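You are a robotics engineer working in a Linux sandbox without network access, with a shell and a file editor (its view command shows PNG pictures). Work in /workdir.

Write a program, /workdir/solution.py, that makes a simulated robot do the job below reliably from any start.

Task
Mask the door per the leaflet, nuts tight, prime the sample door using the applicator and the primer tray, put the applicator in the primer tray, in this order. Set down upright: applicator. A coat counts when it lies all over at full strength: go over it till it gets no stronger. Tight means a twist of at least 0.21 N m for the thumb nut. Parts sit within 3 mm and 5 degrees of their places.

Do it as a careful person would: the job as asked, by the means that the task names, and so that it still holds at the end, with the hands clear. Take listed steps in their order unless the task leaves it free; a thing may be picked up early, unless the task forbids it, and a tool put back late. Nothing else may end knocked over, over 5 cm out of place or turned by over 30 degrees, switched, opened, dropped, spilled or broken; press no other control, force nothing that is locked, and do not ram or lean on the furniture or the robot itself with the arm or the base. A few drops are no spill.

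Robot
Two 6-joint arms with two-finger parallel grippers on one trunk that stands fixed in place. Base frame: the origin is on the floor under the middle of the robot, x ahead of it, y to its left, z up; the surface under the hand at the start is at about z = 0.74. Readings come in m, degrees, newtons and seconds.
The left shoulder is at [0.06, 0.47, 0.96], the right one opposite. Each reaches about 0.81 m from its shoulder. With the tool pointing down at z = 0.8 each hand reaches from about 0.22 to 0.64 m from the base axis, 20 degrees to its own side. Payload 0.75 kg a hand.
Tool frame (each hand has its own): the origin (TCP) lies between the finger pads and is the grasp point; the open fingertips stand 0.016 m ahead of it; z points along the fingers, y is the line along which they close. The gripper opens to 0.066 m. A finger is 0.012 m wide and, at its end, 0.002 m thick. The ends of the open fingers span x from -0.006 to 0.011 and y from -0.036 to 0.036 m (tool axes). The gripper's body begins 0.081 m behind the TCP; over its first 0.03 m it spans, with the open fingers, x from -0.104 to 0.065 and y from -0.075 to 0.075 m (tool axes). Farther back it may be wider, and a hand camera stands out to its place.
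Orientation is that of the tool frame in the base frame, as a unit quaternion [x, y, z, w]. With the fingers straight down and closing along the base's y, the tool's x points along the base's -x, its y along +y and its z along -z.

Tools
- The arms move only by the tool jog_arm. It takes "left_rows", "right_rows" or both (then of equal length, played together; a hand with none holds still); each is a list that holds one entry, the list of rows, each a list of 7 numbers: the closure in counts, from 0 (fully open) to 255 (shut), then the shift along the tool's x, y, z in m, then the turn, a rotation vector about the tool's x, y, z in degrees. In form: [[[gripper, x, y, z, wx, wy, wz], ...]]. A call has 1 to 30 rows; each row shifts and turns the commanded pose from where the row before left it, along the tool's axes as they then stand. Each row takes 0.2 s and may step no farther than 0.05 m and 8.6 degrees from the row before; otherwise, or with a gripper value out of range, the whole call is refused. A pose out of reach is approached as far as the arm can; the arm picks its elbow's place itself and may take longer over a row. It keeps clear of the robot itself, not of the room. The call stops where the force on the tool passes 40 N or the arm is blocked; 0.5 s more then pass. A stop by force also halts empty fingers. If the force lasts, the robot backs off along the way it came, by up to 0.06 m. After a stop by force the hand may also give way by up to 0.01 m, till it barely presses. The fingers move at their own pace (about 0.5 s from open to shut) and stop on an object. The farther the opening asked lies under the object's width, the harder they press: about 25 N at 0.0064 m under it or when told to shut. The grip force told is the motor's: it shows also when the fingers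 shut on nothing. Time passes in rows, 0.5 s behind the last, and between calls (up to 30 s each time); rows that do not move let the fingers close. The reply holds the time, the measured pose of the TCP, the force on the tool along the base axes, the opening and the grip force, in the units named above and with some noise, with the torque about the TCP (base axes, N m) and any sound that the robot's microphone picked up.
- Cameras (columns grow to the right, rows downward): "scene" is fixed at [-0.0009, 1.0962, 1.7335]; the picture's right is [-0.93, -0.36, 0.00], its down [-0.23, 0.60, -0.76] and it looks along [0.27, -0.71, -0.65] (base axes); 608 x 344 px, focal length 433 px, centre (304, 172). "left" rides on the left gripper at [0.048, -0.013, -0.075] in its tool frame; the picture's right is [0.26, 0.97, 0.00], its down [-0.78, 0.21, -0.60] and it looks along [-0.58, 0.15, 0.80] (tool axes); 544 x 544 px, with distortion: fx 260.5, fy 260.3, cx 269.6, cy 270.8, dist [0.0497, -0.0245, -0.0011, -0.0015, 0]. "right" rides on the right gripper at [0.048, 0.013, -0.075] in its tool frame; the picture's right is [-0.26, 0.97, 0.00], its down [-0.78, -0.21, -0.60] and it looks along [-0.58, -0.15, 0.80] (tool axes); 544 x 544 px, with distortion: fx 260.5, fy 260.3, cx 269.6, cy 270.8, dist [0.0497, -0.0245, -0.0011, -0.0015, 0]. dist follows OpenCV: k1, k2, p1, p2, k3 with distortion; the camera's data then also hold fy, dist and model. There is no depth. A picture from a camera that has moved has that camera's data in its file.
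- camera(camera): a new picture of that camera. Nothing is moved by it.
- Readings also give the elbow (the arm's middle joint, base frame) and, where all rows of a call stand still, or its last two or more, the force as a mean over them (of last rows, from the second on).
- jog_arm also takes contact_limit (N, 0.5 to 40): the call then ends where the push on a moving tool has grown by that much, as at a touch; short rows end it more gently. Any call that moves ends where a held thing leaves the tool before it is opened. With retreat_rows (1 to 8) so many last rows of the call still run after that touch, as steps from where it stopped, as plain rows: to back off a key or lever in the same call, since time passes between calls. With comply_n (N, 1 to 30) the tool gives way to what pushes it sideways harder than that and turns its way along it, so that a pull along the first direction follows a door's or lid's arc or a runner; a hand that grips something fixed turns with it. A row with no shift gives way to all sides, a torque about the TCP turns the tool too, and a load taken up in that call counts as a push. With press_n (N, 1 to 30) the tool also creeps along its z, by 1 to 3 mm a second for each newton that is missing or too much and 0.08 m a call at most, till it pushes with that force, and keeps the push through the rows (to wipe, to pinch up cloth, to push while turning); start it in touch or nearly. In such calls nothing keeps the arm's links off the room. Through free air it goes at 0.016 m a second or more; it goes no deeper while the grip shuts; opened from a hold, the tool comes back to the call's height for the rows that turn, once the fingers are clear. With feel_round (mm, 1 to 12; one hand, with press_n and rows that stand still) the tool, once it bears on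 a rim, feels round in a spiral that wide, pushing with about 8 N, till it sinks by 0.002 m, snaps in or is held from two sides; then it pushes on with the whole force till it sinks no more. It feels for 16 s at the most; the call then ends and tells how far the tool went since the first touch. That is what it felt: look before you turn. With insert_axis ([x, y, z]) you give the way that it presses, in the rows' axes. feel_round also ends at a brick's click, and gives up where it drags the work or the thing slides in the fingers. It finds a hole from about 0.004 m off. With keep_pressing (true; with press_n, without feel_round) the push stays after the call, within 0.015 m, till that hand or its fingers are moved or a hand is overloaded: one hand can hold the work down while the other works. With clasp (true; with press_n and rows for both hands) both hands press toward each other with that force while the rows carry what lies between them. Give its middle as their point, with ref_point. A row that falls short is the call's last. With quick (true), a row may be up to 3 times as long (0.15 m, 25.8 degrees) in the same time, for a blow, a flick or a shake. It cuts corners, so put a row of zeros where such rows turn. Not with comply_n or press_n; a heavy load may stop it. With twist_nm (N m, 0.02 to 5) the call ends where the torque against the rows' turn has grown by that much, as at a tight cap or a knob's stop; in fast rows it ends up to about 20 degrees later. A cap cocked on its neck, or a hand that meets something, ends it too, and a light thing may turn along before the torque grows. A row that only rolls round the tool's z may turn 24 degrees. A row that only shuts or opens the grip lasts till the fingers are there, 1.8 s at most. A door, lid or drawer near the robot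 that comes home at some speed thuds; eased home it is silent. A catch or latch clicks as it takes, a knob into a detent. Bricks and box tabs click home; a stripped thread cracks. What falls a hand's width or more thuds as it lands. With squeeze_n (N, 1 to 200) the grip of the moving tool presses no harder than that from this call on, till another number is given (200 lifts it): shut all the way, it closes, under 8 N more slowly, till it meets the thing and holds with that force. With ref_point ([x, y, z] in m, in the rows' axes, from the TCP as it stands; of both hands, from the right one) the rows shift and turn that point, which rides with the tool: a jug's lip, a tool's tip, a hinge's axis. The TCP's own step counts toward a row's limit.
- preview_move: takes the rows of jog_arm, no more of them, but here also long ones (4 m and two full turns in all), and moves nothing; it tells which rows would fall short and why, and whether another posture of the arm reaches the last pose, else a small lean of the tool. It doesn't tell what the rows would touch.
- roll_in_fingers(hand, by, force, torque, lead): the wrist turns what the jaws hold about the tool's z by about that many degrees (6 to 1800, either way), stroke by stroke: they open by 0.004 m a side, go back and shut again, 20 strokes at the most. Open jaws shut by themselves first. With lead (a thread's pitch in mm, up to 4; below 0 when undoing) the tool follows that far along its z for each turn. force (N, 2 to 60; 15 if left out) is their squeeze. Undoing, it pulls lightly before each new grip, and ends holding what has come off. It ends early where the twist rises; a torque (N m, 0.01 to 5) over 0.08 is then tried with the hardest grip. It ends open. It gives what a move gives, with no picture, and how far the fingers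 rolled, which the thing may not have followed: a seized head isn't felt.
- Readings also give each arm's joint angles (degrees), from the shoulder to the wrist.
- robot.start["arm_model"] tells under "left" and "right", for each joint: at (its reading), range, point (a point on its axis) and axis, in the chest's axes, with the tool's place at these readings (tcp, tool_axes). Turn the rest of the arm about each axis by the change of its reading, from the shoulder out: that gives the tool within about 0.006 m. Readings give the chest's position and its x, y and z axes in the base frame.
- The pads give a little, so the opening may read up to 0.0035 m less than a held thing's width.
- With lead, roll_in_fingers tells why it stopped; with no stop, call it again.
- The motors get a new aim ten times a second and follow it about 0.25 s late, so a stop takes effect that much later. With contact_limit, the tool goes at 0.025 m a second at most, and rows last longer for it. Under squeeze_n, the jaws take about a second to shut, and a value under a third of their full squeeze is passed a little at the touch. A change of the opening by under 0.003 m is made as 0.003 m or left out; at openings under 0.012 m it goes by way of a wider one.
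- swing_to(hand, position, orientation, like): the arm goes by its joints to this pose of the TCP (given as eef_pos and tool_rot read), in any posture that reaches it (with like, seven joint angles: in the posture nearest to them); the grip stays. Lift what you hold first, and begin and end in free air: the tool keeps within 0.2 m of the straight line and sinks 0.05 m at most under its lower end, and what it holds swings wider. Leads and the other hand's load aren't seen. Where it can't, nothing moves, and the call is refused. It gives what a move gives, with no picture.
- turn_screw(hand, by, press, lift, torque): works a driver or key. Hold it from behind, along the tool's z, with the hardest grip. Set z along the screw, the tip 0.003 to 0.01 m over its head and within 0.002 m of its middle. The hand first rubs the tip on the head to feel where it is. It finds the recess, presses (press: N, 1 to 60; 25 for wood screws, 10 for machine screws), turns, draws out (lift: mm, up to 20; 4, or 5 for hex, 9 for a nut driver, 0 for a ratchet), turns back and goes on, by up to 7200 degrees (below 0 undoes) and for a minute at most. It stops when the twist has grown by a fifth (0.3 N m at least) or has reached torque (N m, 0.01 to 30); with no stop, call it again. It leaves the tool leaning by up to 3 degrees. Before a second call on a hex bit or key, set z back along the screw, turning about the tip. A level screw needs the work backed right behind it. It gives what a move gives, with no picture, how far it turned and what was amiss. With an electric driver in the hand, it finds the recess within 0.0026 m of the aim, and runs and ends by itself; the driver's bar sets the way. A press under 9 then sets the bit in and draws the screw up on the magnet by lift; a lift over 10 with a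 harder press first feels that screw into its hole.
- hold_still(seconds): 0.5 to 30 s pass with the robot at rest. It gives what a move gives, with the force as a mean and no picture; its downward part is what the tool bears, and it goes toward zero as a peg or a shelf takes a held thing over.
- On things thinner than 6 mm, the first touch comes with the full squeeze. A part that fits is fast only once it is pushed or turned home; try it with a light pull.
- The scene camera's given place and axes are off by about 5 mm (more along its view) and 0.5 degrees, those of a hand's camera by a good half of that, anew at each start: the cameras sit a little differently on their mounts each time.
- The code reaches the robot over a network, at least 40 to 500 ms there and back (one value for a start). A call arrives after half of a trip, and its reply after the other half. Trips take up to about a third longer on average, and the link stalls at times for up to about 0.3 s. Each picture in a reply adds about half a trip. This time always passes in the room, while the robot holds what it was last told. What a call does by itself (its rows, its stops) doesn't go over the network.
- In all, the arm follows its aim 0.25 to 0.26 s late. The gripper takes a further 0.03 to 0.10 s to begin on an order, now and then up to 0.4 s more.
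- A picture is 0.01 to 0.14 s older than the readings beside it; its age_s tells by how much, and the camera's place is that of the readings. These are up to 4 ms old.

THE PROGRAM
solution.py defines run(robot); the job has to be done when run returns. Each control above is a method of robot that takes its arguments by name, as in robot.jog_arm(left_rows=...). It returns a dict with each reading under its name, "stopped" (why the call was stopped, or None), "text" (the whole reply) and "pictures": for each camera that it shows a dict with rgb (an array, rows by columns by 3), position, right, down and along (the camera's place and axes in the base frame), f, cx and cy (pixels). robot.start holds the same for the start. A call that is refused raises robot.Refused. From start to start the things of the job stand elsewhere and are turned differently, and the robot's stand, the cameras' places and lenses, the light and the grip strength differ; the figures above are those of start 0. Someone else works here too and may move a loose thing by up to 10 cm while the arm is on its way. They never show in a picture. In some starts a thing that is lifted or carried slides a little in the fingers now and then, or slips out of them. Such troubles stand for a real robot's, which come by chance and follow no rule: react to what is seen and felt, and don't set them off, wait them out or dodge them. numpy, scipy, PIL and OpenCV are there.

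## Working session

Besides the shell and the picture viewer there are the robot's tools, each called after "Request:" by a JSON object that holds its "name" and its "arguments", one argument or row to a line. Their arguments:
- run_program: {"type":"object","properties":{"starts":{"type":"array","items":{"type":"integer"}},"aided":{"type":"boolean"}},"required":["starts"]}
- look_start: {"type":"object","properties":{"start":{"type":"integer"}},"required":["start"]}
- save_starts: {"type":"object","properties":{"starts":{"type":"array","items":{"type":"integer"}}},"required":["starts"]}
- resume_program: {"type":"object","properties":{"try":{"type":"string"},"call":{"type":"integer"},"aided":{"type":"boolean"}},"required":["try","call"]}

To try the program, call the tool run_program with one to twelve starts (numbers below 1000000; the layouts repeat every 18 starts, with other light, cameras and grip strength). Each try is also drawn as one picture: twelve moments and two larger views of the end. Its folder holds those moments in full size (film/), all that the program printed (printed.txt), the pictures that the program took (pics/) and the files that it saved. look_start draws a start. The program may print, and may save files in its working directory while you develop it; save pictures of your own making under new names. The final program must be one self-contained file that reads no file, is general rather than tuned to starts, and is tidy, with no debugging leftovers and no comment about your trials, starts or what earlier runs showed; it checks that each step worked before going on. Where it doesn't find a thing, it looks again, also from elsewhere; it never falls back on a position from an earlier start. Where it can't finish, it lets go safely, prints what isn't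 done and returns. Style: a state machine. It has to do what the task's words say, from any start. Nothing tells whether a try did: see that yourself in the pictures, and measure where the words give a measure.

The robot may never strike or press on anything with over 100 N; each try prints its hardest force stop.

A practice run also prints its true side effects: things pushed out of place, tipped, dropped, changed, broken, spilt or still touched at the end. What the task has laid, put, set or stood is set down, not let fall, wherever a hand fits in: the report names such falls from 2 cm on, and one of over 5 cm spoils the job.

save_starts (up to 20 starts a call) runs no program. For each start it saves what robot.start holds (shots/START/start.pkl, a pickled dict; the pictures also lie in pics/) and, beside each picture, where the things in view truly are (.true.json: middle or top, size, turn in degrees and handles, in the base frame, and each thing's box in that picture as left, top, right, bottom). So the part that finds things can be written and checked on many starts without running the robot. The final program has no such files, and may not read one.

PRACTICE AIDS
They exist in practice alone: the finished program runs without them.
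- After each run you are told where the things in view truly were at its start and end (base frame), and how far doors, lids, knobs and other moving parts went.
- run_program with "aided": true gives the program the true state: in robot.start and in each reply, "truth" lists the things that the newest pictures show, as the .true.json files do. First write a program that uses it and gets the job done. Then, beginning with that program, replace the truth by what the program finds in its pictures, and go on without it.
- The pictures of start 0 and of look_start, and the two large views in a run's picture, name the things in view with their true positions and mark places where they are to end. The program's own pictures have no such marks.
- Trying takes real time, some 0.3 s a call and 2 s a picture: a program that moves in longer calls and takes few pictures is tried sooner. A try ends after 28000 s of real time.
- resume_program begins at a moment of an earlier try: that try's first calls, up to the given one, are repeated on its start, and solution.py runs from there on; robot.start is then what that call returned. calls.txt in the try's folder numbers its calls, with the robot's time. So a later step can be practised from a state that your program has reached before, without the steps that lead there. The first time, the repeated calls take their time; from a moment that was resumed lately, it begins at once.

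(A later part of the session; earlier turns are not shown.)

```bash
cd /workdir && cat src/c_eye.py src/d_arm.py
```

```text
from b_shapes import *


# ---------------------------------------------------------------- seeing

def camera_pose(picture):
    u, _, vt = np.linalg.svd(np.c_[picture['right'], picture['down'], picture['along']])
    return frame(u @ vt, picture['position'])


def chroma(rgb):
    """Log ratios of red and of blue to green, and the brightness."""
    level = np.log(cv2.GaussianBlur(rgb.astype(np.float32), (0, 0), 0.8) + 8)
    return level[..., 0] - level[..., 1], level[..., 2] - level[..., 1], np.exp(level.mean(2)) - 8


def colour_cast(rgb):
    """The chroma and the brightness of the greys in a picture."""
    red, blue, light = chroma(rgb)
    grey = (light > 62) & (light < 227) & (np.hypot(red, blue) < 0.25)
    greys = np.c_[red[grey], blue[grey], light[grey]]
    cast = np.median(greys, 0)
    for _ in range(3):
        cast = np.median(greys[np.linalg.norm(greys[:, :2] - cast[:2], axis=1) < 0.1], 0)
    return cast


def sample(image, pixels, outside=0, mode=cv2.INTER_LINEAR):
    pixels = pixels.astype(np.float32)
    return cv2.remap(image, pixels[..., 0], pixels[..., 1], mode, borderValue=outside)


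def grown(mask, size):
    return cv2.dilate(mask.astype(np.uint8), np.ones((size, size), np.uint8)) > 0


class View:
    """A picture freed of lens distortion and colour cast, with its camera's pose in the work frame."""

    def __init__(self, picture, pose, cast):
        self.pose = pose
        self.focal = np.array([picture['f'], picture.get('fy', picture['f'])])
        self.centre = np.array([picture['cx'], picture['cy']])
        matrix = np.array([[self.focal[0], 0, self.centre[0]], [0, self.focal[1], self.centre[1]], [0, 0, 1]])
        self.size = picture['rgb'].shape[:2]
        maps = cv2.initUndistortRectifyMap(matrix, np.array(picture.get('dist', np.zeros(5)), float), None,
                                           matrix, self.size[::-1], cv2.CV_32FC1)
        self.rgb = cv2.remap(picture['rgb'], *maps, cv2.INTER_CUBIC)
        self.blind = grown(cv2.remap(np.ones(self.size, np.uint8), *maps, cv2.INTER_NEAREST) == 0, 7)
        balanced = self.rgb * np.float32(np.exp([-cast[0], 0, -cast[1]]))
        r, g, b = cv2.split(balanced)
        self.contrast = {'wood': 0.6 * r + 0.4 * g, 'blue': b - r, 'orange': r - b, 'green': g - (r + b) / 2,
                         'black': -balanced.max(2)}
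        red, blue, light = chroma(self.rgb)
        red, blue, warm = red - cast[0], blue - cast[1], red - blue - cast[0] + cast[1]
        wood = (warm > 0.16) & (warm < 0.7) & (blue < -0.1) & (red > -0.03) & (light > 70)
        if wood.any():
            wood &= light > 0.66 * np.percentile(light[wood], 70)
        plain = np.hypot(red, blue) < 0.3
        value = cv2.GaussianBlur(balanced, (0, 0), 0.8).max(2)
        lit = np.float32(value > 0.65 * cast[2]) + 0.01
        around = cv2.blur(value * lit, (121, 121)) / cv2.blur(lit, (121, 121))
        self.masks = {'wood': wood,
                      'black': plain & (value < np.maximum(0.78 * around, 0.45 * cast[2])),
                      'orange': (blue < -0.25) & ((warm > 0.62) & (red > 0.2) & (light > 35) | (self.rgb[..., 0] > 240)),
                      'blue': (warm < -0.24) & (blue > 0.14) & (light > 45),
                      'green': (red + blue < -0.36) & (red < -0.2) & (light > 30),
                      'pale': plain & (light > 0.8 * cast[2])}
        self.dark = grown(~grown(~plain | (light > 58), 7), 9)

    def past(self, solids):
        """This view, taking what these bodies cover as unseen."""
        view = copy.copy(self)
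        view.blind = self.blind | grown(self.cover(solids), 9)
        return view

    def hidden(self, colour):
        """Where a thing of this colour could be without showing."""
        return self.blind if colour in ('black', 'pale') else self.blind & ~self.masks[colour] | self.dark

    def project(self, points):
        """Pixels and depths of points."""
        seen = (points - self.pose[:3, 3]) @ self.pose[:3, :3]
        return seen[..., :2] / np.maximum(seen[..., 2:], 1e-4) * self.focal + self.centre, seen[..., 2]

    def cover(self, solids):
        """The mask of convex bodies, each given by points on its edges."""
        mask = np.zeros(self.size, np.uint8)
        for solid in solids:
            pixels, depth = self.project(solid)
            pixels = pixels[(depth > 0.004) & (np.abs(pixels).max(1) < 20000)]
            if len(pixels) > 2:
                cv2.fillConvexPoly(mask, cv2.convexHull(np.round(pixels * 8).astype(np.int32)), 1, shift=3)
        return mask > 0

    def outline(self, edges, pose):
        """Of these edge samples, those on the outline: their places, pixels and outward normals."""
        eye = apply(inverse(pose), self.pose[:3, 3]) - edges[:, 0]
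        edges = edges[(eye * edges[:, 3]).sum(1) * (eye * edges[:, 4]).sum(1) < 0]
        pixels, depth = self.project(apply(pose, edges[:, 0]))
        along, outward = (self.project(apply(pose, edges[:, 0] + 1e-4 * edges[:, k]))[0] - pixels for k in (1, 2))
        normals = unit(along[:, ::-1] * (1, -1) + 1e-12)
        normals *= np.sign((normals * outward).sum(1))[:, None]
        inside = (depth > 0.02) & (pixels > 4).all(1) & (pixels < np.array(self.size[::-1]) - 5).all(1)
        return edges[inside, 0], pixels[inside], normals[inside]

    def match(self, shape, pose, reach):
        """Pairs samples of the shape's outline with the nearest edges of its colour.

        Gives the places on the shape, the pixels found, the normals, and how many samples should show.
        """
        def across(pixels, steps):
            return pixels[:, None] + np.asarray(steps, float)[:, None] * normals[:, None]

        places, pixels, normals = self.outline(shape.edges, pose)
        if len(places) and len(shape.solids) > 1:
            body = self.cover([apply(pose, s) for s in shape.solids]).astype(np.float32)
            clear = sample(body, across(pixels, [2.5]))[:, 0] < 0.5
            places, pixels, normals = places[clear], pixels[clear], normals[clear]
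        extras = [self.outline(mark, pose) for mark in shape.marks] if reach <= 4 else []
        searched = len(places) + sum(len(e[0]) for e in extras)
        if shape.lines is not None and reach <= 4:
            extras.append(self.outline(shape.lines, pose))
        places, pixels, normals = (np.concatenate(x) for x in zip((places, pixels, normals), *extras))
        if not len(places):
            return places, pixels, normals, 0
        hidden, colour = (m.astype(np.float32) for m in (self.hidden(shape.colour), self.masks[shape.colour]))
        due = (sample(hidden, across(pixels, [-3, 0, 3]), 1).max(1) < 0.01).sum()
        steps = np.arange(-reach - 2, reach + 3.0)
        inside = sample(colour, across(pixels, steps)) > 0.5
        contrast = self.contrast[shape.colour]
        ends = inside[:, :-3] & inside[:, 1:-2] & ~inside[:, 2:-1] & ~inside[:, 3:]
        if shape.colour == 'black':  # it may gleam and its shadow is as dark, so only sharp edges tell
            value = 20 - sample(contrast, across(pixels, steps))
            rise = value[:, 3:] / value[:, :-3]
            ends = (rise > 1.2) & (rise == cv2.dilate(rise, np.ones((1, 5), np.uint8)))
        distance = np.where(ends, steps[1:-2] + 0.5, 1e3)
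        distance = distance[np.arange(len(places)), np.abs(distance).argmin(1)]
        distance[searched:] = np.where(inside[searched:, reach - 1], 0, 1e3)
        good = distance < 1e3
        pixels = pixels + (good * distance)[:, None] * normals
        good &= sample(hidden, across(pixels, [-3, 0, 3]), 1).max(1) < 0.01
        steps = np.arange(-4, 4.01, 0.25)
        profile = sum(sample(contrast, across(pixels + k * normals[:, ::-1] * (1, -1), steps), mode=cv2.INTER_CUBIC)
                      for k in (-0.8, 0, 0.8)) / 3
        slope = profile[:, :-4] - profile[:, 4:]
        good &= slope.max(1) > 6
        slope = np.maximum(slope - 0.5 * slope.max(1, keepdims=True), 0)
        pixels = pixels + (slope @ steps[2:-2] / (slope.sum(1) + 1e-9))[:, None] * normals
        return places[good], pixels[good], normals[good], due


class Fit:
    """The pose at which a shape's outline lies on the edges of its colour in some views.

    The spread tells how far the guess may be off, along and about the given axes.
    """

    def __init__(self, shape, guess, views, spread, reaches=(16, 8, 4, 3), axes=np.eye(3)):
        self.pose, self.count, self.share = guess, 0, 0.0
        scaled = np.kron(np.eye(2), axes) / spread
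        prior = scaled @ scaled.T
        for reach in np.repeat(reaches, 2):
            matches = [view.match(shape, self.pose, reach) for view in views]
            if sum(len(m[0]) for m in matches) < 8:
                return
            scale = max(0.5, reach / 6)
            for _ in range(4):
                misses, slopes = (np.concatenate(x) for x in zip(*map(self.misfit, views, matches)))
                weighted = slopes.T / (scale ** 2 + misses ** 2)
                self.information = weighted @ slopes
                pull = weighted @ misses + prior @ change_of(guess, self.pose)
                self.pose = nudged(self.pose, -np.linalg.solve(self.information + prior, pull))
        self.count = int((np.abs(misses) < 1.2).sum())
        self.share = self.count / max(1, sum(m[3] for m in matches))

    def misfit(self, view, match):
        places, found, normals, _ = match
        points = apply(self.pose, places)
        pixels, depth = view.project(points)
        pull = np.c_[normals * view.focal, -((pixels - view.centre) * normals).sum(1)] / depth[:, None]
        pull = pull @ view.pose[:3, :3].T
        return ((pixels - found) * normals).sum(1), np.c_[pull, np.cross(points - self.pose[:3, 3], pull)]


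def evidence(views, colour, height, low, high, cell):
    """A map of a level plane: up to 1 where the views show the colour, down to -1 where they show another."""
    grid = np.stack(np.meshgrid(*(np.arange(a, b, cell) for a, b in zip(low, high)), [height], indexing='ij'), -1)
    votes, voters = np.zeros((2,) + grid.shape[:2], np.float32)
    for view in views:
        pixels, depth = view.project(grid[:, :, 0])
        seen = (depth > 0.03) & (sample(view.hidden(colour).astype(np.float32), pixels, 1) < 0.5)
        votes += seen * (2 * sample(view.masks[colour].astype(np.float32), pixels) - 1)
        voters += seen
    return votes / np.maximum(voters, 1)


def best_places(views, colour, polygon, height, low, high, yaws, count, cell=0.003):
    """Where on a level plane the colour best fills the polygon and ends at its rim: scores and poses."""
    chart = evidence(views, colour, height, low, high, cell)
    half = int(np.linalg.norm(polygon, axis=1).max() / cell) + 5
    scores = []
    for yaw in yaws:
        inner = np.zeros((2 * half + 1,) * 2, np.uint8)
        corners = polygon @ rot_z(yaw)[:2, :2].T / cell + half
        cv2.fillConvexPoly(inner, np.round(corners[:, ::-1] * 8).astype(np.int32), 1, shift=3)
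        rim = grown(inner, 7) & ~grown(inner, 3)
        pattern = 0.65 * inner / inner.sum() - 0.35 * rim / rim.sum()
        scores.append(cv2.filter2D(chart, -1, pattern.astype(np.float32), borderType=cv2.BORDER_CONSTANT))
    best, turn = np.max(scores, 0), np.argmax(scores, 0)
    found = []
    for _ in range(count):
        i, j = np.unravel_index(best.argmax(), best.shape)
        found.append((best[i, j], frame(rot_z(yaws[turn[i, j]]), (low[0] + i * cell, low[1] + j * cell, 0))))
        cv2.circle(best, (int(j), int(i)), int(0.7 * np.ptp(polygon, axis=0).min() / cell), -1.0, -1)
    return found
from c_eye import *


# ---------------------------------------------------------------- one arm

OPEN_WIDTH = 0.066


def lofted(sections, spacing):
    """Points on the skin of a body along the tool's z, given by sections (z, x0, x1, y0, y1)."""
    sections = np.array(sections)
    points = []
    for near, far in zip(sections, sections[1:]):
        for z, x0, x1, y0, y1 in np.linspace(near, far, 2 + int(abs(far[0] - near[0]) / spacing)):
            xs, ys = (np.linspace(a, b, 2 + int((b - a) / spacing)) for a, b in ((x0, x1), (y0, y1)))
            points += [(x, y, z) for x in xs for y in ys if x in (x0, x1) or y in (y0, y1) or z == sections[0, 0]]
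    return np.unique(np.round(points, 5), axis=0)


FINGER = lofted([(0.016, -0.003, 0.009, 0.0, 0.003), (-0.036, -0.014, 0.018, 0.002, 0.028)], 0.006)
KNUCKLE = lofted([(-0.036, -0.014, 0.018, 0.002, 0.028), (-0.050, -0.017, 0.031, 0.003, 0.031),
                  (-0.081, -0.021, 0.026, 0.004, 0.035)], 0.012)
BODY = np.concatenate([lofted([(near, *span), (far, *span)], 0.018) for near, far, *span in (
    (-0.081, -0.105, -0.024, 0.024, -0.075, 0.075), (-0.081, -0.150, -0.104, -0.030, -0.026, 0.026),
    (-0.070, -0.105, 0.030, 0.065, -0.030, 0.030), (-0.105, -0.230, -0.030, 0.030, -0.030, 0.030))])


def finger_solids(width):
    return [(part + (0, width / 2, 0)) * (1, side, 1) for part in (FINGER, KNUCKLE) for side in (1, -1)]


@functools.lru_cache(None)
def hand_points(width):
    """Points on the hand, each with the room that it wants besides as a fourth number."""
    parts = zip(finger_solids(width) + [BODY], (0, 0, 0.003, 0.003, 0.007))
    return np.concatenate([np.c_[points, np.full(len(points), room)] for points, room in parts])


def closure_for(width):
    return int(np.clip(round(255 * (1 - width / OPEN_WIDTH)), 0, 255))


class Arm:
    """An arm with its hand camera: corrects its readings by a calibration and leads its joints past friction."""

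    # Joint zeros, shoulder place and tilt, camera mount, sag of the joints under load.
    USUAL = np.r_[np.zeros(17), np.array([0, -0.02, -0.09, -0.19, -0.09, 0]) * DEG]
    SPREAD = np.r_[np.array([3, 1.5, 1, 3, 2, 2.5]) * DEG, 0.03, 0.03, 0.005, [0.5 * DEG] * 2,
                   [0.004] * 3, [0.25 * DEG] * 3, np.array([1e-3, 0.03, 0.08, 0.15, 0.1, 1e-3]) * DEG]
    GIVE = np.array([0.45, 0.41, 0.23, 2.0, 0.62, 0.0]) * DEG  # of the joints' drives, per newton metre

    def __init__(self, robot, name, base):
        self.robot, self.name = robot, name
        self.side = 1 if name == 'left' else -1
        self.shoulder = np.array(robot.start['arm_model'][name]['point'][1])
        self.base = base
        self.errors = self.USUAL.copy()
        self.sightings = []
        self.closure = 0
        self.load = self.hold = None
        self.note(robot.start)
        picture = robot.start['pictures'][name]
        self.mount = inverse(forward(self.read)) @ inverse(self.root) @ camera_pose(picture)
        self.cast = colour_cast(picture['rgb'])
        self.aim = self.read.copy()

    def note(self, reply):
        """Takes in the readings of a reply, merging the joint angles and the pose for their digits."""
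        self.reply = reply
        self.root = frame(np.array(reply['chest axes']).T, reply['chest position']) @ frame(at=self.shoulder)
        q = np.delete(reply[f'{self.name}_joint angles'], 2) * DEG * np.where([1, 0, 0, 1, 0, 1], -self.side, 1)
        tool = frame(Rotation.from_quat(reply[f'{self.name}_tool_rot']).as_matrix(), reply[f'{self.name}_eef_pos'])
        weight = np.repeat([10.0, 0.9], 3)
        slopes = jacobian(q) * weight[:, None]
        miss = change_of(forward(q), inverse(self.root) @ tool) * weight
        self.read = q + np.linalg.solve(slopes.T @ slopes + np.eye(6), slopes.T @ miss)
        self.width = reply[f'{self.name}_width']

    # -- calibration

    def true_joints(self, read, errors):
        return read + errors[:6] + errors[17:] * gravity_load(read)

    def true_root(self, errors):
        return nudged(self.base @ self.root, np.r_[errors[6:11], 0])

    def tool_at(self, read, errors=None):
        errors = self.errors if errors is None else errors
        return self.true_root(errors) @ forward(self.true_joints(read, errors))

    def camera_at(self, read, errors=None):
        errors = self.errors if errors is None else errors
        return self.tool_at(read, errors) @ nudged(self.mount, errors[11:17])

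    @property
    def tool(self):
        return self.tool_at(self.read)

    def solve(self, tool, leeway=0.0):
        """The readings at which the tool truly has this pose; None where the arm cannot get there."""
        q = backward(inverse(self.true_root(self.errors)) @ tool)
        if q is None:
            return None
        read = 2 * q - self.true_joints(q, self.errors)
        return read if (read > JOINT_LOW - leeway).all() and (read < JOINT_HIGH + leeway).all() else None

    def calibrate(self):
        """Fits the errors of the arm and its camera to all its sightings of the door."""
        def misses(scaled):
            errors = self.USUAL + scaled * self.SPREAD
            return np.concatenate([scaled] + [weight @ change_of(np.eye(4), self.camera_at(read, errors) @ door)
                                              for read, door, weight in self.sightings])

        result = least_squares(misses, (self.errors - self.USUAL) / self.SPREAD, loss='soft_l1', f_scale=2, max_nfev=15)
        self.errors = self.USUAL + result.x * self.SPREAD

    def sight(self, view, fit):
        doubt = 4 * np.linalg.inv(fit.information + np.eye(6)) + np.diag(np.repeat([2e-4, 8e-4], 3) ** 2)
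        self.sightings.append((view.read, inverse(view.pose) @ fit.pose, np.linalg.cholesky(np.linalg.inv(doubt)).T))
        self.calibrate()

    def look(self):
        picture = self.robot.camera(camera=self.name)['pictures'][self.name]
        read = backward(inverse(self.root) @ camera_pose(picture) @ inverse(self.mount))
        view = View(picture, self.camera_at(read), self.cast)
        view.arm, view.read = self, read
        return view.past([apply(self.tool_at(read), s) for s in finger_solids(self.width)])

    # -- motion

    def slack(self, q):
        """How far the command lies from each joint when its friction bears nothing."""
        load = gravity_load(q)
        return np.array([0, 0.17 - 0.185 * load[1], -0.15, -load[3], -0.11 - 0.5 * load[4], 0]) * DEG

    def breakaway(self, q, way):
        """How much farther it must lie for the joint to move this way."""
        load = gravity_load(q)[1]
        rising, falling = [0.16, 0.35 + 0.066 * load, 0.38, 0.18, 0.25, 0.08], [0.17, 0.3 + 0.15 * load, 0.42, 0.18, 0.26, 0.08]
        return way * np.where(way > 0, rising, falling) * DEG

    def strain(self):
        """How far the command lies beyond the slack, judged from the motors' force."""
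        _, points, axes = linkage(self.read)
        force = self.reply.get(f'{self.name}_mean force', self.reply[f'{self.name}_contact_force'])
        return -(np.cross(axes, points[3] - points) @ force + axes @ self.reply[f'{self.name}_ft_torque']) * self.GIVE

    def send(self, aims, **options):
        """Plays commanded joint angles as rows; returns why the robot stopped, if it did."""
        rows, last = [], forward(self.aim)
        for aim in aims:
            step = inverse(last) @ forward(aim)
            turn = vector_of(step[:3, :3])
            parts = 1 + int(max(np.linalg.norm(step[:3, 3]) / 0.049, np.linalg.norm(turn) / (8.5 * DEG)))
            for k in range(parts):
                shift = turn_of(-turn * k / parts) @ step[:3, 3] / parts
                rows.append([self.closure, *np.round(np.r_[shift, turn / parts / DEG], 7).tolist()])
            last = last @ step
        self.aim = np.array(aims[-1])
        for k in range(0, len(rows), 30):
            self.note(self.robot.jog_arm(**{f'{self.name}_rows': [rows[k:k + 30]]}, **options))
            if self.reply['stopped']:
                return self.reply['stopped']
        return None

    def led(self, path):
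        """The commands that take the joints through these readings."""
        aims, far, way = [], self.read, np.zeros(6)
        for q in path:
            way = np.where(np.abs(q - far) > 0.06 * DEG, np.sign(q - far), way)
            far = np.where((q - far) * way > 0, q, far)
            aims.append(q + self.slack(q) + self.breakaway(q, way))
        return aims

    def play(self, path, rest=True, free=True, **options):
        """Moves through joint readings, one a row; at rest no joint is left creeping.

        Only in free air does the motors' force tell where the command stands.
        """
        if free:
            self.aim = self.read + self.slack(self.read) + self.strain()
        aims = self.led(path)
        if rest:
            aims += [aims[-1]] * 2 + [path[-1] + self.slack(path[-1])] * 4
        return self.send(aims, **options)

    def swing(self, stops, pace=1.0, rest=True):
        """Goes by the joints from stop to stop, easing into each."""
        path = []
        for start, end in zip([self.read, *stops], stops):
            places = [forward(q)[:3, 3] for q in np.linspace(start, end, 9)]
            length = np.linalg.norm(np.diff(places, axis=0), axis=1).sum()
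            count = 2 + int(max(length / 0.028, np.abs(end - start).max() / (5 * DEG)) / pace)
            path += list(start + np.outer(1 - np.cos(np.arange(1, count + 1) * np.pi / count), end - start) / 2)
        return self.play(path, rest)

    def trace(self, poses, **options):
        """Moves the tool through these poses, one a row."""
        path = [self.solve(pose, 6 * DEG) for pose in poses]
        if any(q is None for q in path):
            raise Trouble(f'the {self.name} arm does not reach')
        return self.play(path, **options)

    def glide(self, end, step=0.006, **options):
        return self.trace(line(self.tool, end, step), **options)

    def settle(self, goal, tolerance, point=np.zeros(3), swivel=0.03, tries=6):
        """Corrects with as few joints as will do, till a point that rides with the tool is at its place.

        An error of heading counts as a shift at the swivel's distance.
        """
        weight = np.array([1, 1, 0.5, 0.035, 0.035, swivel])
        for _ in range(tries):
            tool = self.tool
            miss = change_of(tool @ frame(at=point), goal @ frame(at=point)) * weight
            if np.linalg.norm(miss) < tolerance:
                return True
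            slopes = np.array([change_of(tool @ frame(at=point), self.tool_at(self.read + 1e-4 * e) @ frame(at=point))
                               for e in np.eye(6)]).T * 1e4 * weight[:, None]
            options = []
            for used in itertools.product((0, 1), (0, 1) if abs(miss[2]) > 0.0015 else (0,), *[(0, 1)] * 4):
                step = np.linalg.lstsq(slopes * used, miss, rcond=1e-6)[0] * used
                options.append((np.sum((slopes @ step - miss) ** 2) + sum(used) * 0.00025 ** 2, step))
            self.play([self.read + min(options, key=lambda option: option[0])[1]])
        return False

    def grip(self, width, rows=2, **options):
        self.closure = closure_for(width)
        return self.send([self.aim] * rows, **options)
```

```bash
cd /workdir && cat src/e_bench.py src/f_cell.py
```

```text
from d_arm import *


# ---------------------------------------------------------------- things and the room between them

class Grasp:
    """A way to hold a thing: the tool's pose in the thing's frame, and the thing's width there."""

    def __init__(self, kind, heading, lean, span, drawback):
        axes = pointing(heading, lean)
        self.tool = frame(axes, kind.grip - axes @ kind.pad)
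        self.heading, self.lean, self.span = heading, lean, span
        self.opening = min(OPEN_WIDTH, span + 0.022)
        self.cost = drawback + 0.5 * (lean / (45 * DEG)) ** 2


class Kind:
    """A sort of thing. The pad point of the fingers goes to its grip point; it looks the same after a period."""

    def __init__(self, name, shape, period, grip=None, pad=None, ways=()):
        self.name, self.shape, self.period = name, shape, period
        self.grip, self.pad = np.array(grip), np.array(pad)
        self.grasps = [Grasp(self, heading * DEG, lean * DEG, span, drawback)
                       for headings, span, drawback in ways for heading in headings for lean in range(-45, 61, 7)]


END = Kind('end shield', END_SHIELD, 180 * DEG, (0, 0, 0.013), (0.003, 0, 0.012), [((0, 180), 0.013, 0)])
SIDE = Kind('side shield', SIDE_SHIELD, 360 * DEG, (0, HANDLE_Y, 0.015), (0.003, 0, 0.012), [((0, 180), 0.014, 0)])
THUMB_NUT = Kind('thumb nut', NUT, 0, (0, 0, 0.0228), (0.003, 0, 0.008), [(range(0, 360, 20), 0.0277, 0)])
PAD_TOOL = Kind('applicator', APPLICATOR, 180 * DEG, (0, 0, 0.040), (0.003, 0, 0.004),
                [((0, 180), 0.022, 0), ((90, 270), 0.044, 0.3)])
PRIMER_TRAY = Kind('primer tray', TRAY, 180 * DEG)


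class Thing:
    def __init__(self, kind, pose):
        self.kind, self.pose = kind, pose

    def solids(self, pose=None):
        return [apply(self.pose if pose is None else pose, s) for s in self.kind.shape.solids]

    def boxes(self):
        return [(self.pose, low, high) for low, high in self.kind.shape.boxes]


class Space:
    """The room over the table that some boxes leave; each box is a pose with a low and a high corner."""

    def __init__(self, boxes):
        self.boxes = boxes
        self.axes = np.array([pose[:3, :3] for pose, _, _ in boxes])
        self.middles = np.array([apply(pose, np.add(low, high) / 2) for pose, low, high in boxes])
        self.halves = np.array([np.subtract(high, low) / 2 for _, low, high in boxes])
        self.extents = np.einsum('bij,bj->bi', np.abs(self.axes), self.halves) + 0.04

    def clearance(self, pose, points, table=True):
        """The least gap, up to 0.03, that these points leave beyond the room they want."""
        room, points = points[:, 3], apply(pose, points[:, :3])
        gap = min(0.03, (points[:, 2] - room).min()) if table else 0.03
        near = ((self.middles + self.extents > points.min(0)) & (self.middles - self.extents < points.max(0))).all(1)
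        for axes, middle, half in zip(self.axes[near], self.middles[near], self.halves[near]):
            beyond = np.abs((points - middle) @ axes) - half
            distance = np.linalg.norm(np.maximum(beyond, 0), axis=1) + np.minimum(beyond.max(1), 0)
            gap = min(gap, (distance - room).min())
        return gap


def fixed_boxes(base):
    """The jig with its door and posts, and the robot's own stand."""
    boxes = [(np.eye(4), (-0.120, -0.125, 0), (0.120, 0.125, 0.012)),
             (np.eye(4), (-0.098, -0.125, 0), (0.098, 0.125, DOOR_TOP)),
             (base, (-0.3, -0.6, 0.5), (0.19, 0.6, 0.82))]
    for x, y in itertools.product((-POST_X, POST_X), (-PIN_Y, 0, PIN_Y)):
        boxes += [(frame(at=(x, y, 0)), (-0.009, -0.009, 0), (0.009, 0.009, DOOR_TOP)),
                  (frame(at=(x, y, 0)), (-0.004, -0.004, 0), (0.004, 0.004, STUD_TOP))]
    return boxes


# ---------------------------------------------------------------- finding

TABLE_LOW, TABLE_HIGH = np.array([-0.23, -0.58]), np.array([0.40, 0.68])


def filled(shape, pose, views):
    """The share of a shape's visible area that has its colour."""
    right = total = 0
    for view in views:
        area = ~grown(~view.cover([apply(pose, s) for s in shape.solids]), 3) & ~view.hidden(shape.colour)
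        if shape.colour == 'black':
            area &= ~view.cover([apply(pose, shape.face)])
        right, total = right + (area & view.masks[shape.colour]).sum(), total + area.sum()
    return (right + 20) / (total + 20)


def refit(kind, guess, views, reaches=(16, 8, 4, 3)):
    """The fit of a thing that rests near this pose, or None if the views do not show it there."""
    fit = Fit(kind.shape, guess, views, [0.02, 0.02, 0.001, 0.005, 0.005, 0.2 if kind.period else 1e-4], reaches)
    fit.fill = filled(kind.shape, fit.pose, views)
    return fit if fit.count >= 12 and fit.share > 0.35 and fit.fill > 0.65 else None


def clearest(views, point, count):
    """The nearest views that show this point."""
    def shows(view):
        pixel, depth = view.project(point)
        return depth > 0.05 and sample(view.blind.astype(np.float32), pixel[None, None], 1)[0, 0] < 0.5

    return sorted(filter(shows, views), key=lambda view: np.linalg.norm(view.pose[:3, 3] - point))[:count]


def locate(kind, views, others, low=TABLE_LOW, high=TABLE_HIGH, floor=0.0):
    """Fits of the things of a kind that the views show standing on a floor, apart from the others; best first."""
    colour, (polygon, _, level) = kind.shape.colour, kind.shape.prisms[0]
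    if kind is PRIMER_TRAY:
        colour, polygon, level = 'pale', rectangle(0.094, 0.084), 0.007
    yaws = np.arange(0, 180, 4) * DEG if kind.period else [0.0]
    fits, middle = [], np.array([[0, 0, level - 0.001, 0]])
    for score, guess in best_places(views, colour, polygon, floor + level, low, high, yaws, 5 if kind.period else 16):
        guess = shifted(guess, floor * UP)
        near = clearest(views, apply(guess, level * UP), 5)
        if score > 0.25 and near and others.clearance(guess, middle, False) > 0:
            turns = np.arange(0, max(kind.period, 1) - 0.1, np.pi / 2 if kind is PRIMER_TRAY else np.pi)
            tried = [refit(kind, guess @ frame(rot_z(turn)), near) for turn in turns]
            fit = max(filter(None, tried), key=lambda fit: fit.count, default=None)
            if fit and others.clearance(fit.pose, middle, False) > 0 and np.linalg.norm((fit.pose - guess)[:3, 3]) < 0.025:
                fits.append(fit)
                others = Space(others.boxes + Thing(kind, fit.pose).boxes())
    return sorted(fits, key=lambda fit: -fit.share * fit.fill)


def leaflet_boxes(views):
    """The leaflet leans back from the pale strip at its foot."""
    _, foot = best_places(views, 'pale', rectangle(0.012, 0.42), 0.006, (0.15, -0.42), (0.36, 0.42),
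                          np.arange(-20, 21, 2) * DEG, 1)[0]
    return [(foot @ frame(rot_y(27 * DEG)), (-0.012, -0.23, 0), (0.1, 0.23, 0.31))]


# ---------------------------------------------------------------- planning

def effort(read):
    """Grows as joints come near their limits."""
    return np.inf if read is None else np.exp(-np.minimum(read - JOINT_LOW, JOINT_HIGH - read) / (12 * DEG)).sum()


def backed_off(tool):
    return shifted(tool, 0.02 * UP - 0.045 * tool[:3, 2])


def strain_at(arm, tool):
    """How awkward it is to work with the tool at this pose; infinite where the arm cannot."""
    cost = effort(arm.solve(tool)) if tool[2, 2] < -0.3 else np.inf
    return cost if cost < np.inf and arm.solve(shifted(tool, 0.03 * UP)) is not None else np.inf


def tightness(tool, opening, space):
    """How cramped the open hand is on its way to this pose; infinite where it would touch something."""
    hand, back = hand_points(opening), backed_off(tool)
    gap = space.clearance(tool, hand)
    if gap > 0.001:
        gap = min(gap, space.clearance((tool + back) / 2, hand), space.clearance(back, hand))
    return np.exp(-gap / 0.003) if gap > 0.001 else np.inf


def cheapest(options, surcharge):
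    """Of options that begin with their cost, the one that costs least with its surcharge; None if none will do."""
    best = (np.inf,)
    for option in sorted(options, key=lambda option: option[0]):
        if option[0] >= best[0]:
            break
        total = option[0] + surcharge(*option[1:])
        if total < best[0]:
            best = (total, *option[1:])
    return best if best[0] < np.inf else None


def heading_to(arm, point):
    x, y, _ = point - arm.true_root(arm.errors)[:3, 3]
    return np.arctan2(y, x)


def sighted(arm, axes, target, distance):
    """The tool's pose with these axes at which its camera sees the target past the fingers."""
    return frame(axes, target - axes @ (arm.mount[:3, 3] + distance * np.array([-0.28, 0, 0.96])))


def viewpoint(arm, space, target, distance, lean=10 * DEG, swerve=0.0):
    """A free pose for a look at the target, as near as can be to this lean and this swerve from the arm's line."""
    options = []
    for more, turn in itertools.product(np.arange(-20, 46, 10) * DEG, np.arange(-80, 81, 20) * DEG):
        tool = sighted(arm, pointing(heading_to(arm, target) + swerve + turn, lean + more), target, distance)
        options.append((effort(arm.solve(tool)) + more ** 2 + 0.5 * turn ** 2, tool))
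    best = cheapest(options, lambda tool: 0 if space.clearance(tool, hand_points(OPEN_WIDTH)) > 0.025 else np.inf)


def raised(arm, tool, height):
    """The readings for the tool at this height, drawn in toward the shoulder as far as need be."""
    inward = -rot_z(heading_to(arm, tool[:3, 3]))[:, 0]
    for pull in (0, 0.015, 0.03, 0.06, 0.1):
        read = arm.solve(shifted(tool, max(0, height - tool[2, 3]) * UP + pull * inward), 4 * DEG)
        if read is not None:
            return read
    return None


def route(arm, goal, space, points):
    """The lowest way to a pose on which these points of the tool and its load stay clear, as joint readings."""
    start, end = arm.tool, raised(arm, goal, 0)
    if end is None:
        raise Trouble(f'the {arm.name} arm does not reach')
    wanted = min(0.02, space.clearance(start, points) - 0.002, space.clearance(goal, points) - 0.002)
    for height in [0] + list(np.arange(min(start[2, 3], goal[2, 3]) + 0.02, 0.42, 0.025)):
        vias = [raised(arm, tool, height) for tool in (start, goal) if tool[2, 3] < height]
        if any(via is None for via in vias):
            continue
        stops = [arm.read, *vias, end]
        path = np.concatenate([np.linspace(a, b, 3 + int(np.abs(b - a).max() / (2.5 * DEG)))
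                               for a, b in zip(stops, stops[1:])])
        if all(space.clearance(arm.tool_at(read), points) >= wanted for read in path):
            return stops[1:]
    raise Trouble(f'there is no free way for the {arm.name} arm')
from e_bench import *


# ---------------------------------------------------------------- the work cell

TABLE_HEIGHT = 0.74


class Cell:
    """The robot with all that it has found out about the table."""

    def __init__(self, robot):
        self.robot = robot
        self.base = inverse(frame(at=self.door_place() + TABLE_HEIGHT * UP))
        self.arms = [Arm(robot, name, self.base) for name in ('left', 'right')]
        self.fixed = fixed_boxes(self.base)
        self.leaflet = [(np.eye(4), (0.2, -0.32, 0), (0.4, 0.35, 0.12)), (np.eye(4), (0.26, -0.32, 0), (0.4, 0.35, 0.28))]
        self.things = []
        self.views = []

    def door_place(self):
        """Roughly where the door lies, in the base frame with the table at height zero."""
        pictures = self.robot.start['pictures']
        for _ in range(3):
            views = [View(p, shifted(camera_pose(p), -TABLE_HEIGHT * UP), colour_cast(p['rgb'])) for p in pictures.values()]
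            score, pose = max((best_places([view], 'wood', DOOR.prisms[0][0], DOOR_TOP, (0.15, -0.5), (0.85, 0.5),
                                           np.arange(-30, 31, 5) * DEG, 1, 0.005)[0] for view in views),
                              key=lambda found: found[0])
            if score > 0.45:
                return pose[:3, 3]
            pictures = {name: self.robot.camera(camera=name)['pictures'][name] for name in pictures}
        raise Trouble('the door is not to be seen')

    def space(self, *without):
        return Space(self.fixed + self.leaflet + [box for t in self.things if t not in without for box in t.boxes()])

    def travel(self, arm, goal, pace=1.0, rest=True):
        points = hand_points(round(arm.width, 3))
        if arm.load:
            carried = apply(inverse(arm.hold), arm.load.kind.shape.points)
            points = np.r_[points, np.c_[carried, np.zeros(len(carried))]]
        arm.swing(route(arm, goal, self.space(arm.load), points), pace, rest)

    def park(self, arm):
        self.travel(arm, frame(pointing(-arm.side * 20 * DEG), apply(self.base, (0.30, arm.side * 0.47, 1.0))), 1.3, False)

    def calibration_poses(self, arm, count):
        """The readings for looks at the door that tell most about the arm's errors."""
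        random, space, choices = np.random.default_rng(0), self.space(), []
        for _ in range(3000):
            lean, bank, roll, distance = random.uniform((-15, -25, -100, 0.2), (50, 25, 100, 0.3))
            axes = pointing(heading_to(arm, np.zeros(3)), lean * DEG, bank * DEG) @ rot_z(roll * DEG)
            tool = sighted(arm, axes, DOOR_TOP * UP, distance)
            read, hand = arm.solve(tool), hand_points(OPEN_WIDTH)
            if read is not None and min(space.clearance(shifted(tool, by), hand) for by in ((0.05, 0, 0), -0.05 * UP)) >= 0.03:
                back = inverse(arm.camera_at(read))
                slopes = np.array([change_of(np.eye(4), arm.camera_at(read, arm.errors + 1e-3 * error) @ back)
                                   for error in np.diag(arm.SPREAD)]) / np.repeat([3e-7, 1.5e-6], 3)
                choices.append((read, slopes @ slopes.T))
                if len(choices) == 120:
                    break
        known, chosen = np.eye(len(arm.SPREAD)), []
        while choices and len(chosen) < count:
            read, gain = choices.pop(np.argmax([np.linalg.slogdet(known + gain)[1] for _, gain in choices]))
            known += gain
            chosen.append(read)
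        return chosen

    def calibrate(self, arm):
        poses, views = self.calibration_poses(arm, 10), []
        while poses:
            arm.swing([poses.pop(np.argmin([np.abs(read - arm.read).max() for read in poses]))], 1.3, False)
            view, guess = arm.look(), np.eye(4)
            if len(arm.sightings) < 2:
                guess = best_places([view], 'wood', DOOR.prisms[0][0], DOOR_TOP, (-0.25, -0.25), (0.25, 0.25),
                                    np.arange(-10, 11, 5) * DEG, 1, 0.004)[0][1]
            fit = Fit(DOOR, guess, [view], [0.03] * 3 + [0.08] * 3, (30, 16, 8, 4, 3))
            if fit.count > 100 and fit.share > 0.7:
                arm.sight(view, fit)
            views.append(view)
        for view in views:
            view.pose = arm.camera_at(view.read)
        self.views += views
        if len(arm.sightings) < 6:
            raise Trouble(f'the {arm.name} hand has not seen the door often enough')

    def survey(self, arm, swerve=0.0):
        """Looks over the arm's side of the table from above."""
        for x, y in ((-0.15, 0.14), (0.08, 0.22), (0.06, 0.44), (-0.12, 0.40)):
            tool = viewpoint(arm, self.space(), np.array([x, arm.side * y, 0]), 0.33, 5 * DEG, swerve)
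            if tool is not None:
                self.travel(arm, tool, 1.3, False)
                self.views.append(arm.look())

    def take_stock(self, kind, count):
        """Adds the things of a kind that the views show, till there are so many."""
        have = sum(thing.kind is kind for thing in self.things)
        fits = locate(kind, self.views, self.space())[:count - have]
        self.things += [Thing(kind, fit.pose) for fit in fits]
        return have + len(fits) == count

    # -- handling

    def direct_plan(self, thing, goals):
        """Cost, arm, grasp and goal of the best way to bring a thing to one of these poses in one go."""
        space, options = self.space(thing), []
        for arm, grasp in itertools.product(self.arms, thing.kind.grasps):
            cost = grasp.cost + strain_at(arm, thing.pose @ grasp.tool)
            if cost < np.inf:
                options += [(cost + strain_at(arm, goal @ grasp.tool), arm, grasp, goal) for goal in goals]
        return cheapest(options, lambda arm, grasp, goal: sum(tightness(pose @ grasp.tool, grasp.opening, space)
                                                              for pose in (thing.pose, goal)))

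    def check(self, thing, view, reaches=(30, 16, 8, 4, 3)):
        """Updates a resting thing's pose from a view; tells whether it shows there."""
        view = view.past([solid for other in self.things if other is not thing for solid in other.solids()
                          if other.pose[2, 3] > thing.pose[2, 3] + 0.002])
        fit = refit(thing.kind, thing.pose, [view], reaches)
        print('  check', thing.kind.name, *((change_of(thing.pose, fit.pose) * np.repeat([1000, 1 / DEG], 3), fit.count, fit.share, fit.fill) if fit else ['gone']))
        if fit:
            thing.pose = fit.pose
        return fit is not None

    def check_hold(self, arm, view):
        """Updates how the arm's load sits in the fingers."""
        thing, tool = arm.load, arm.tool_at(view.read)
        if arm.width < 0.006:
            raise Trouble(f'the {thing.kind.name} has slipped out')
        spread = [0.004, 0.001, 0.004, 1 * DEG, 4 * DEG, 1 * DEG]
        fit = Fit(thing.kind.shape, tool @ inverse(arm.hold), [view], spread, (16, 8, 4, 3), tool[:3, :3])
        print('  hold', change_of(inverse(arm.hold), inverse(tool) @ fit.pose) * np.repeat([1000, 1 / DEG], 3), fit.count, round(fit.share, 2))
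        if fit.count >= 12 and fit.share > 0.35:
            thing.pose, arm.hold = fit.pose, inverse(fit.pose) @ tool
        return fit

    def take(self, arm, thing, grasp):
        arm.closure = 0
        self.travel(arm, backed_off(thing.pose @ grasp.tool))
        if not self.check(thing, arm.look()):
            raise Trouble(f'the {thing.kind.name} is gone')
        arm.closure = closure_for(grasp.opening)
        arm.glide(shifted(thing.pose @ grasp.tool, 0.002 * UP))
        if not self.check(thing, arm.look(), (16, 8, 4, 3)):
            raise Trouble(f'the {thing.kind.name} is gone')
        arm.settle(thing.pose @ grasp.tool, 0.0018, thing.kind.pad)
        arm.load, arm.hold = thing, inverse(thing.pose) @ arm.tool
        print('  grasp miss', change_of(grasp.tool, arm.hold) * np.repeat([1000, 1 / DEG], 3))
        arm.grip(0, 4)
        print('  width', arm.width)
        arm.glide(shifted(arm.tool, 0.03 * UP))
        self.check_hold(arm, arm.look())

    def release(self, arm, opening):
        arm.grip(opening, 3)
        arm.load = None
        arm.glide(backed_off(arm.tool))
```

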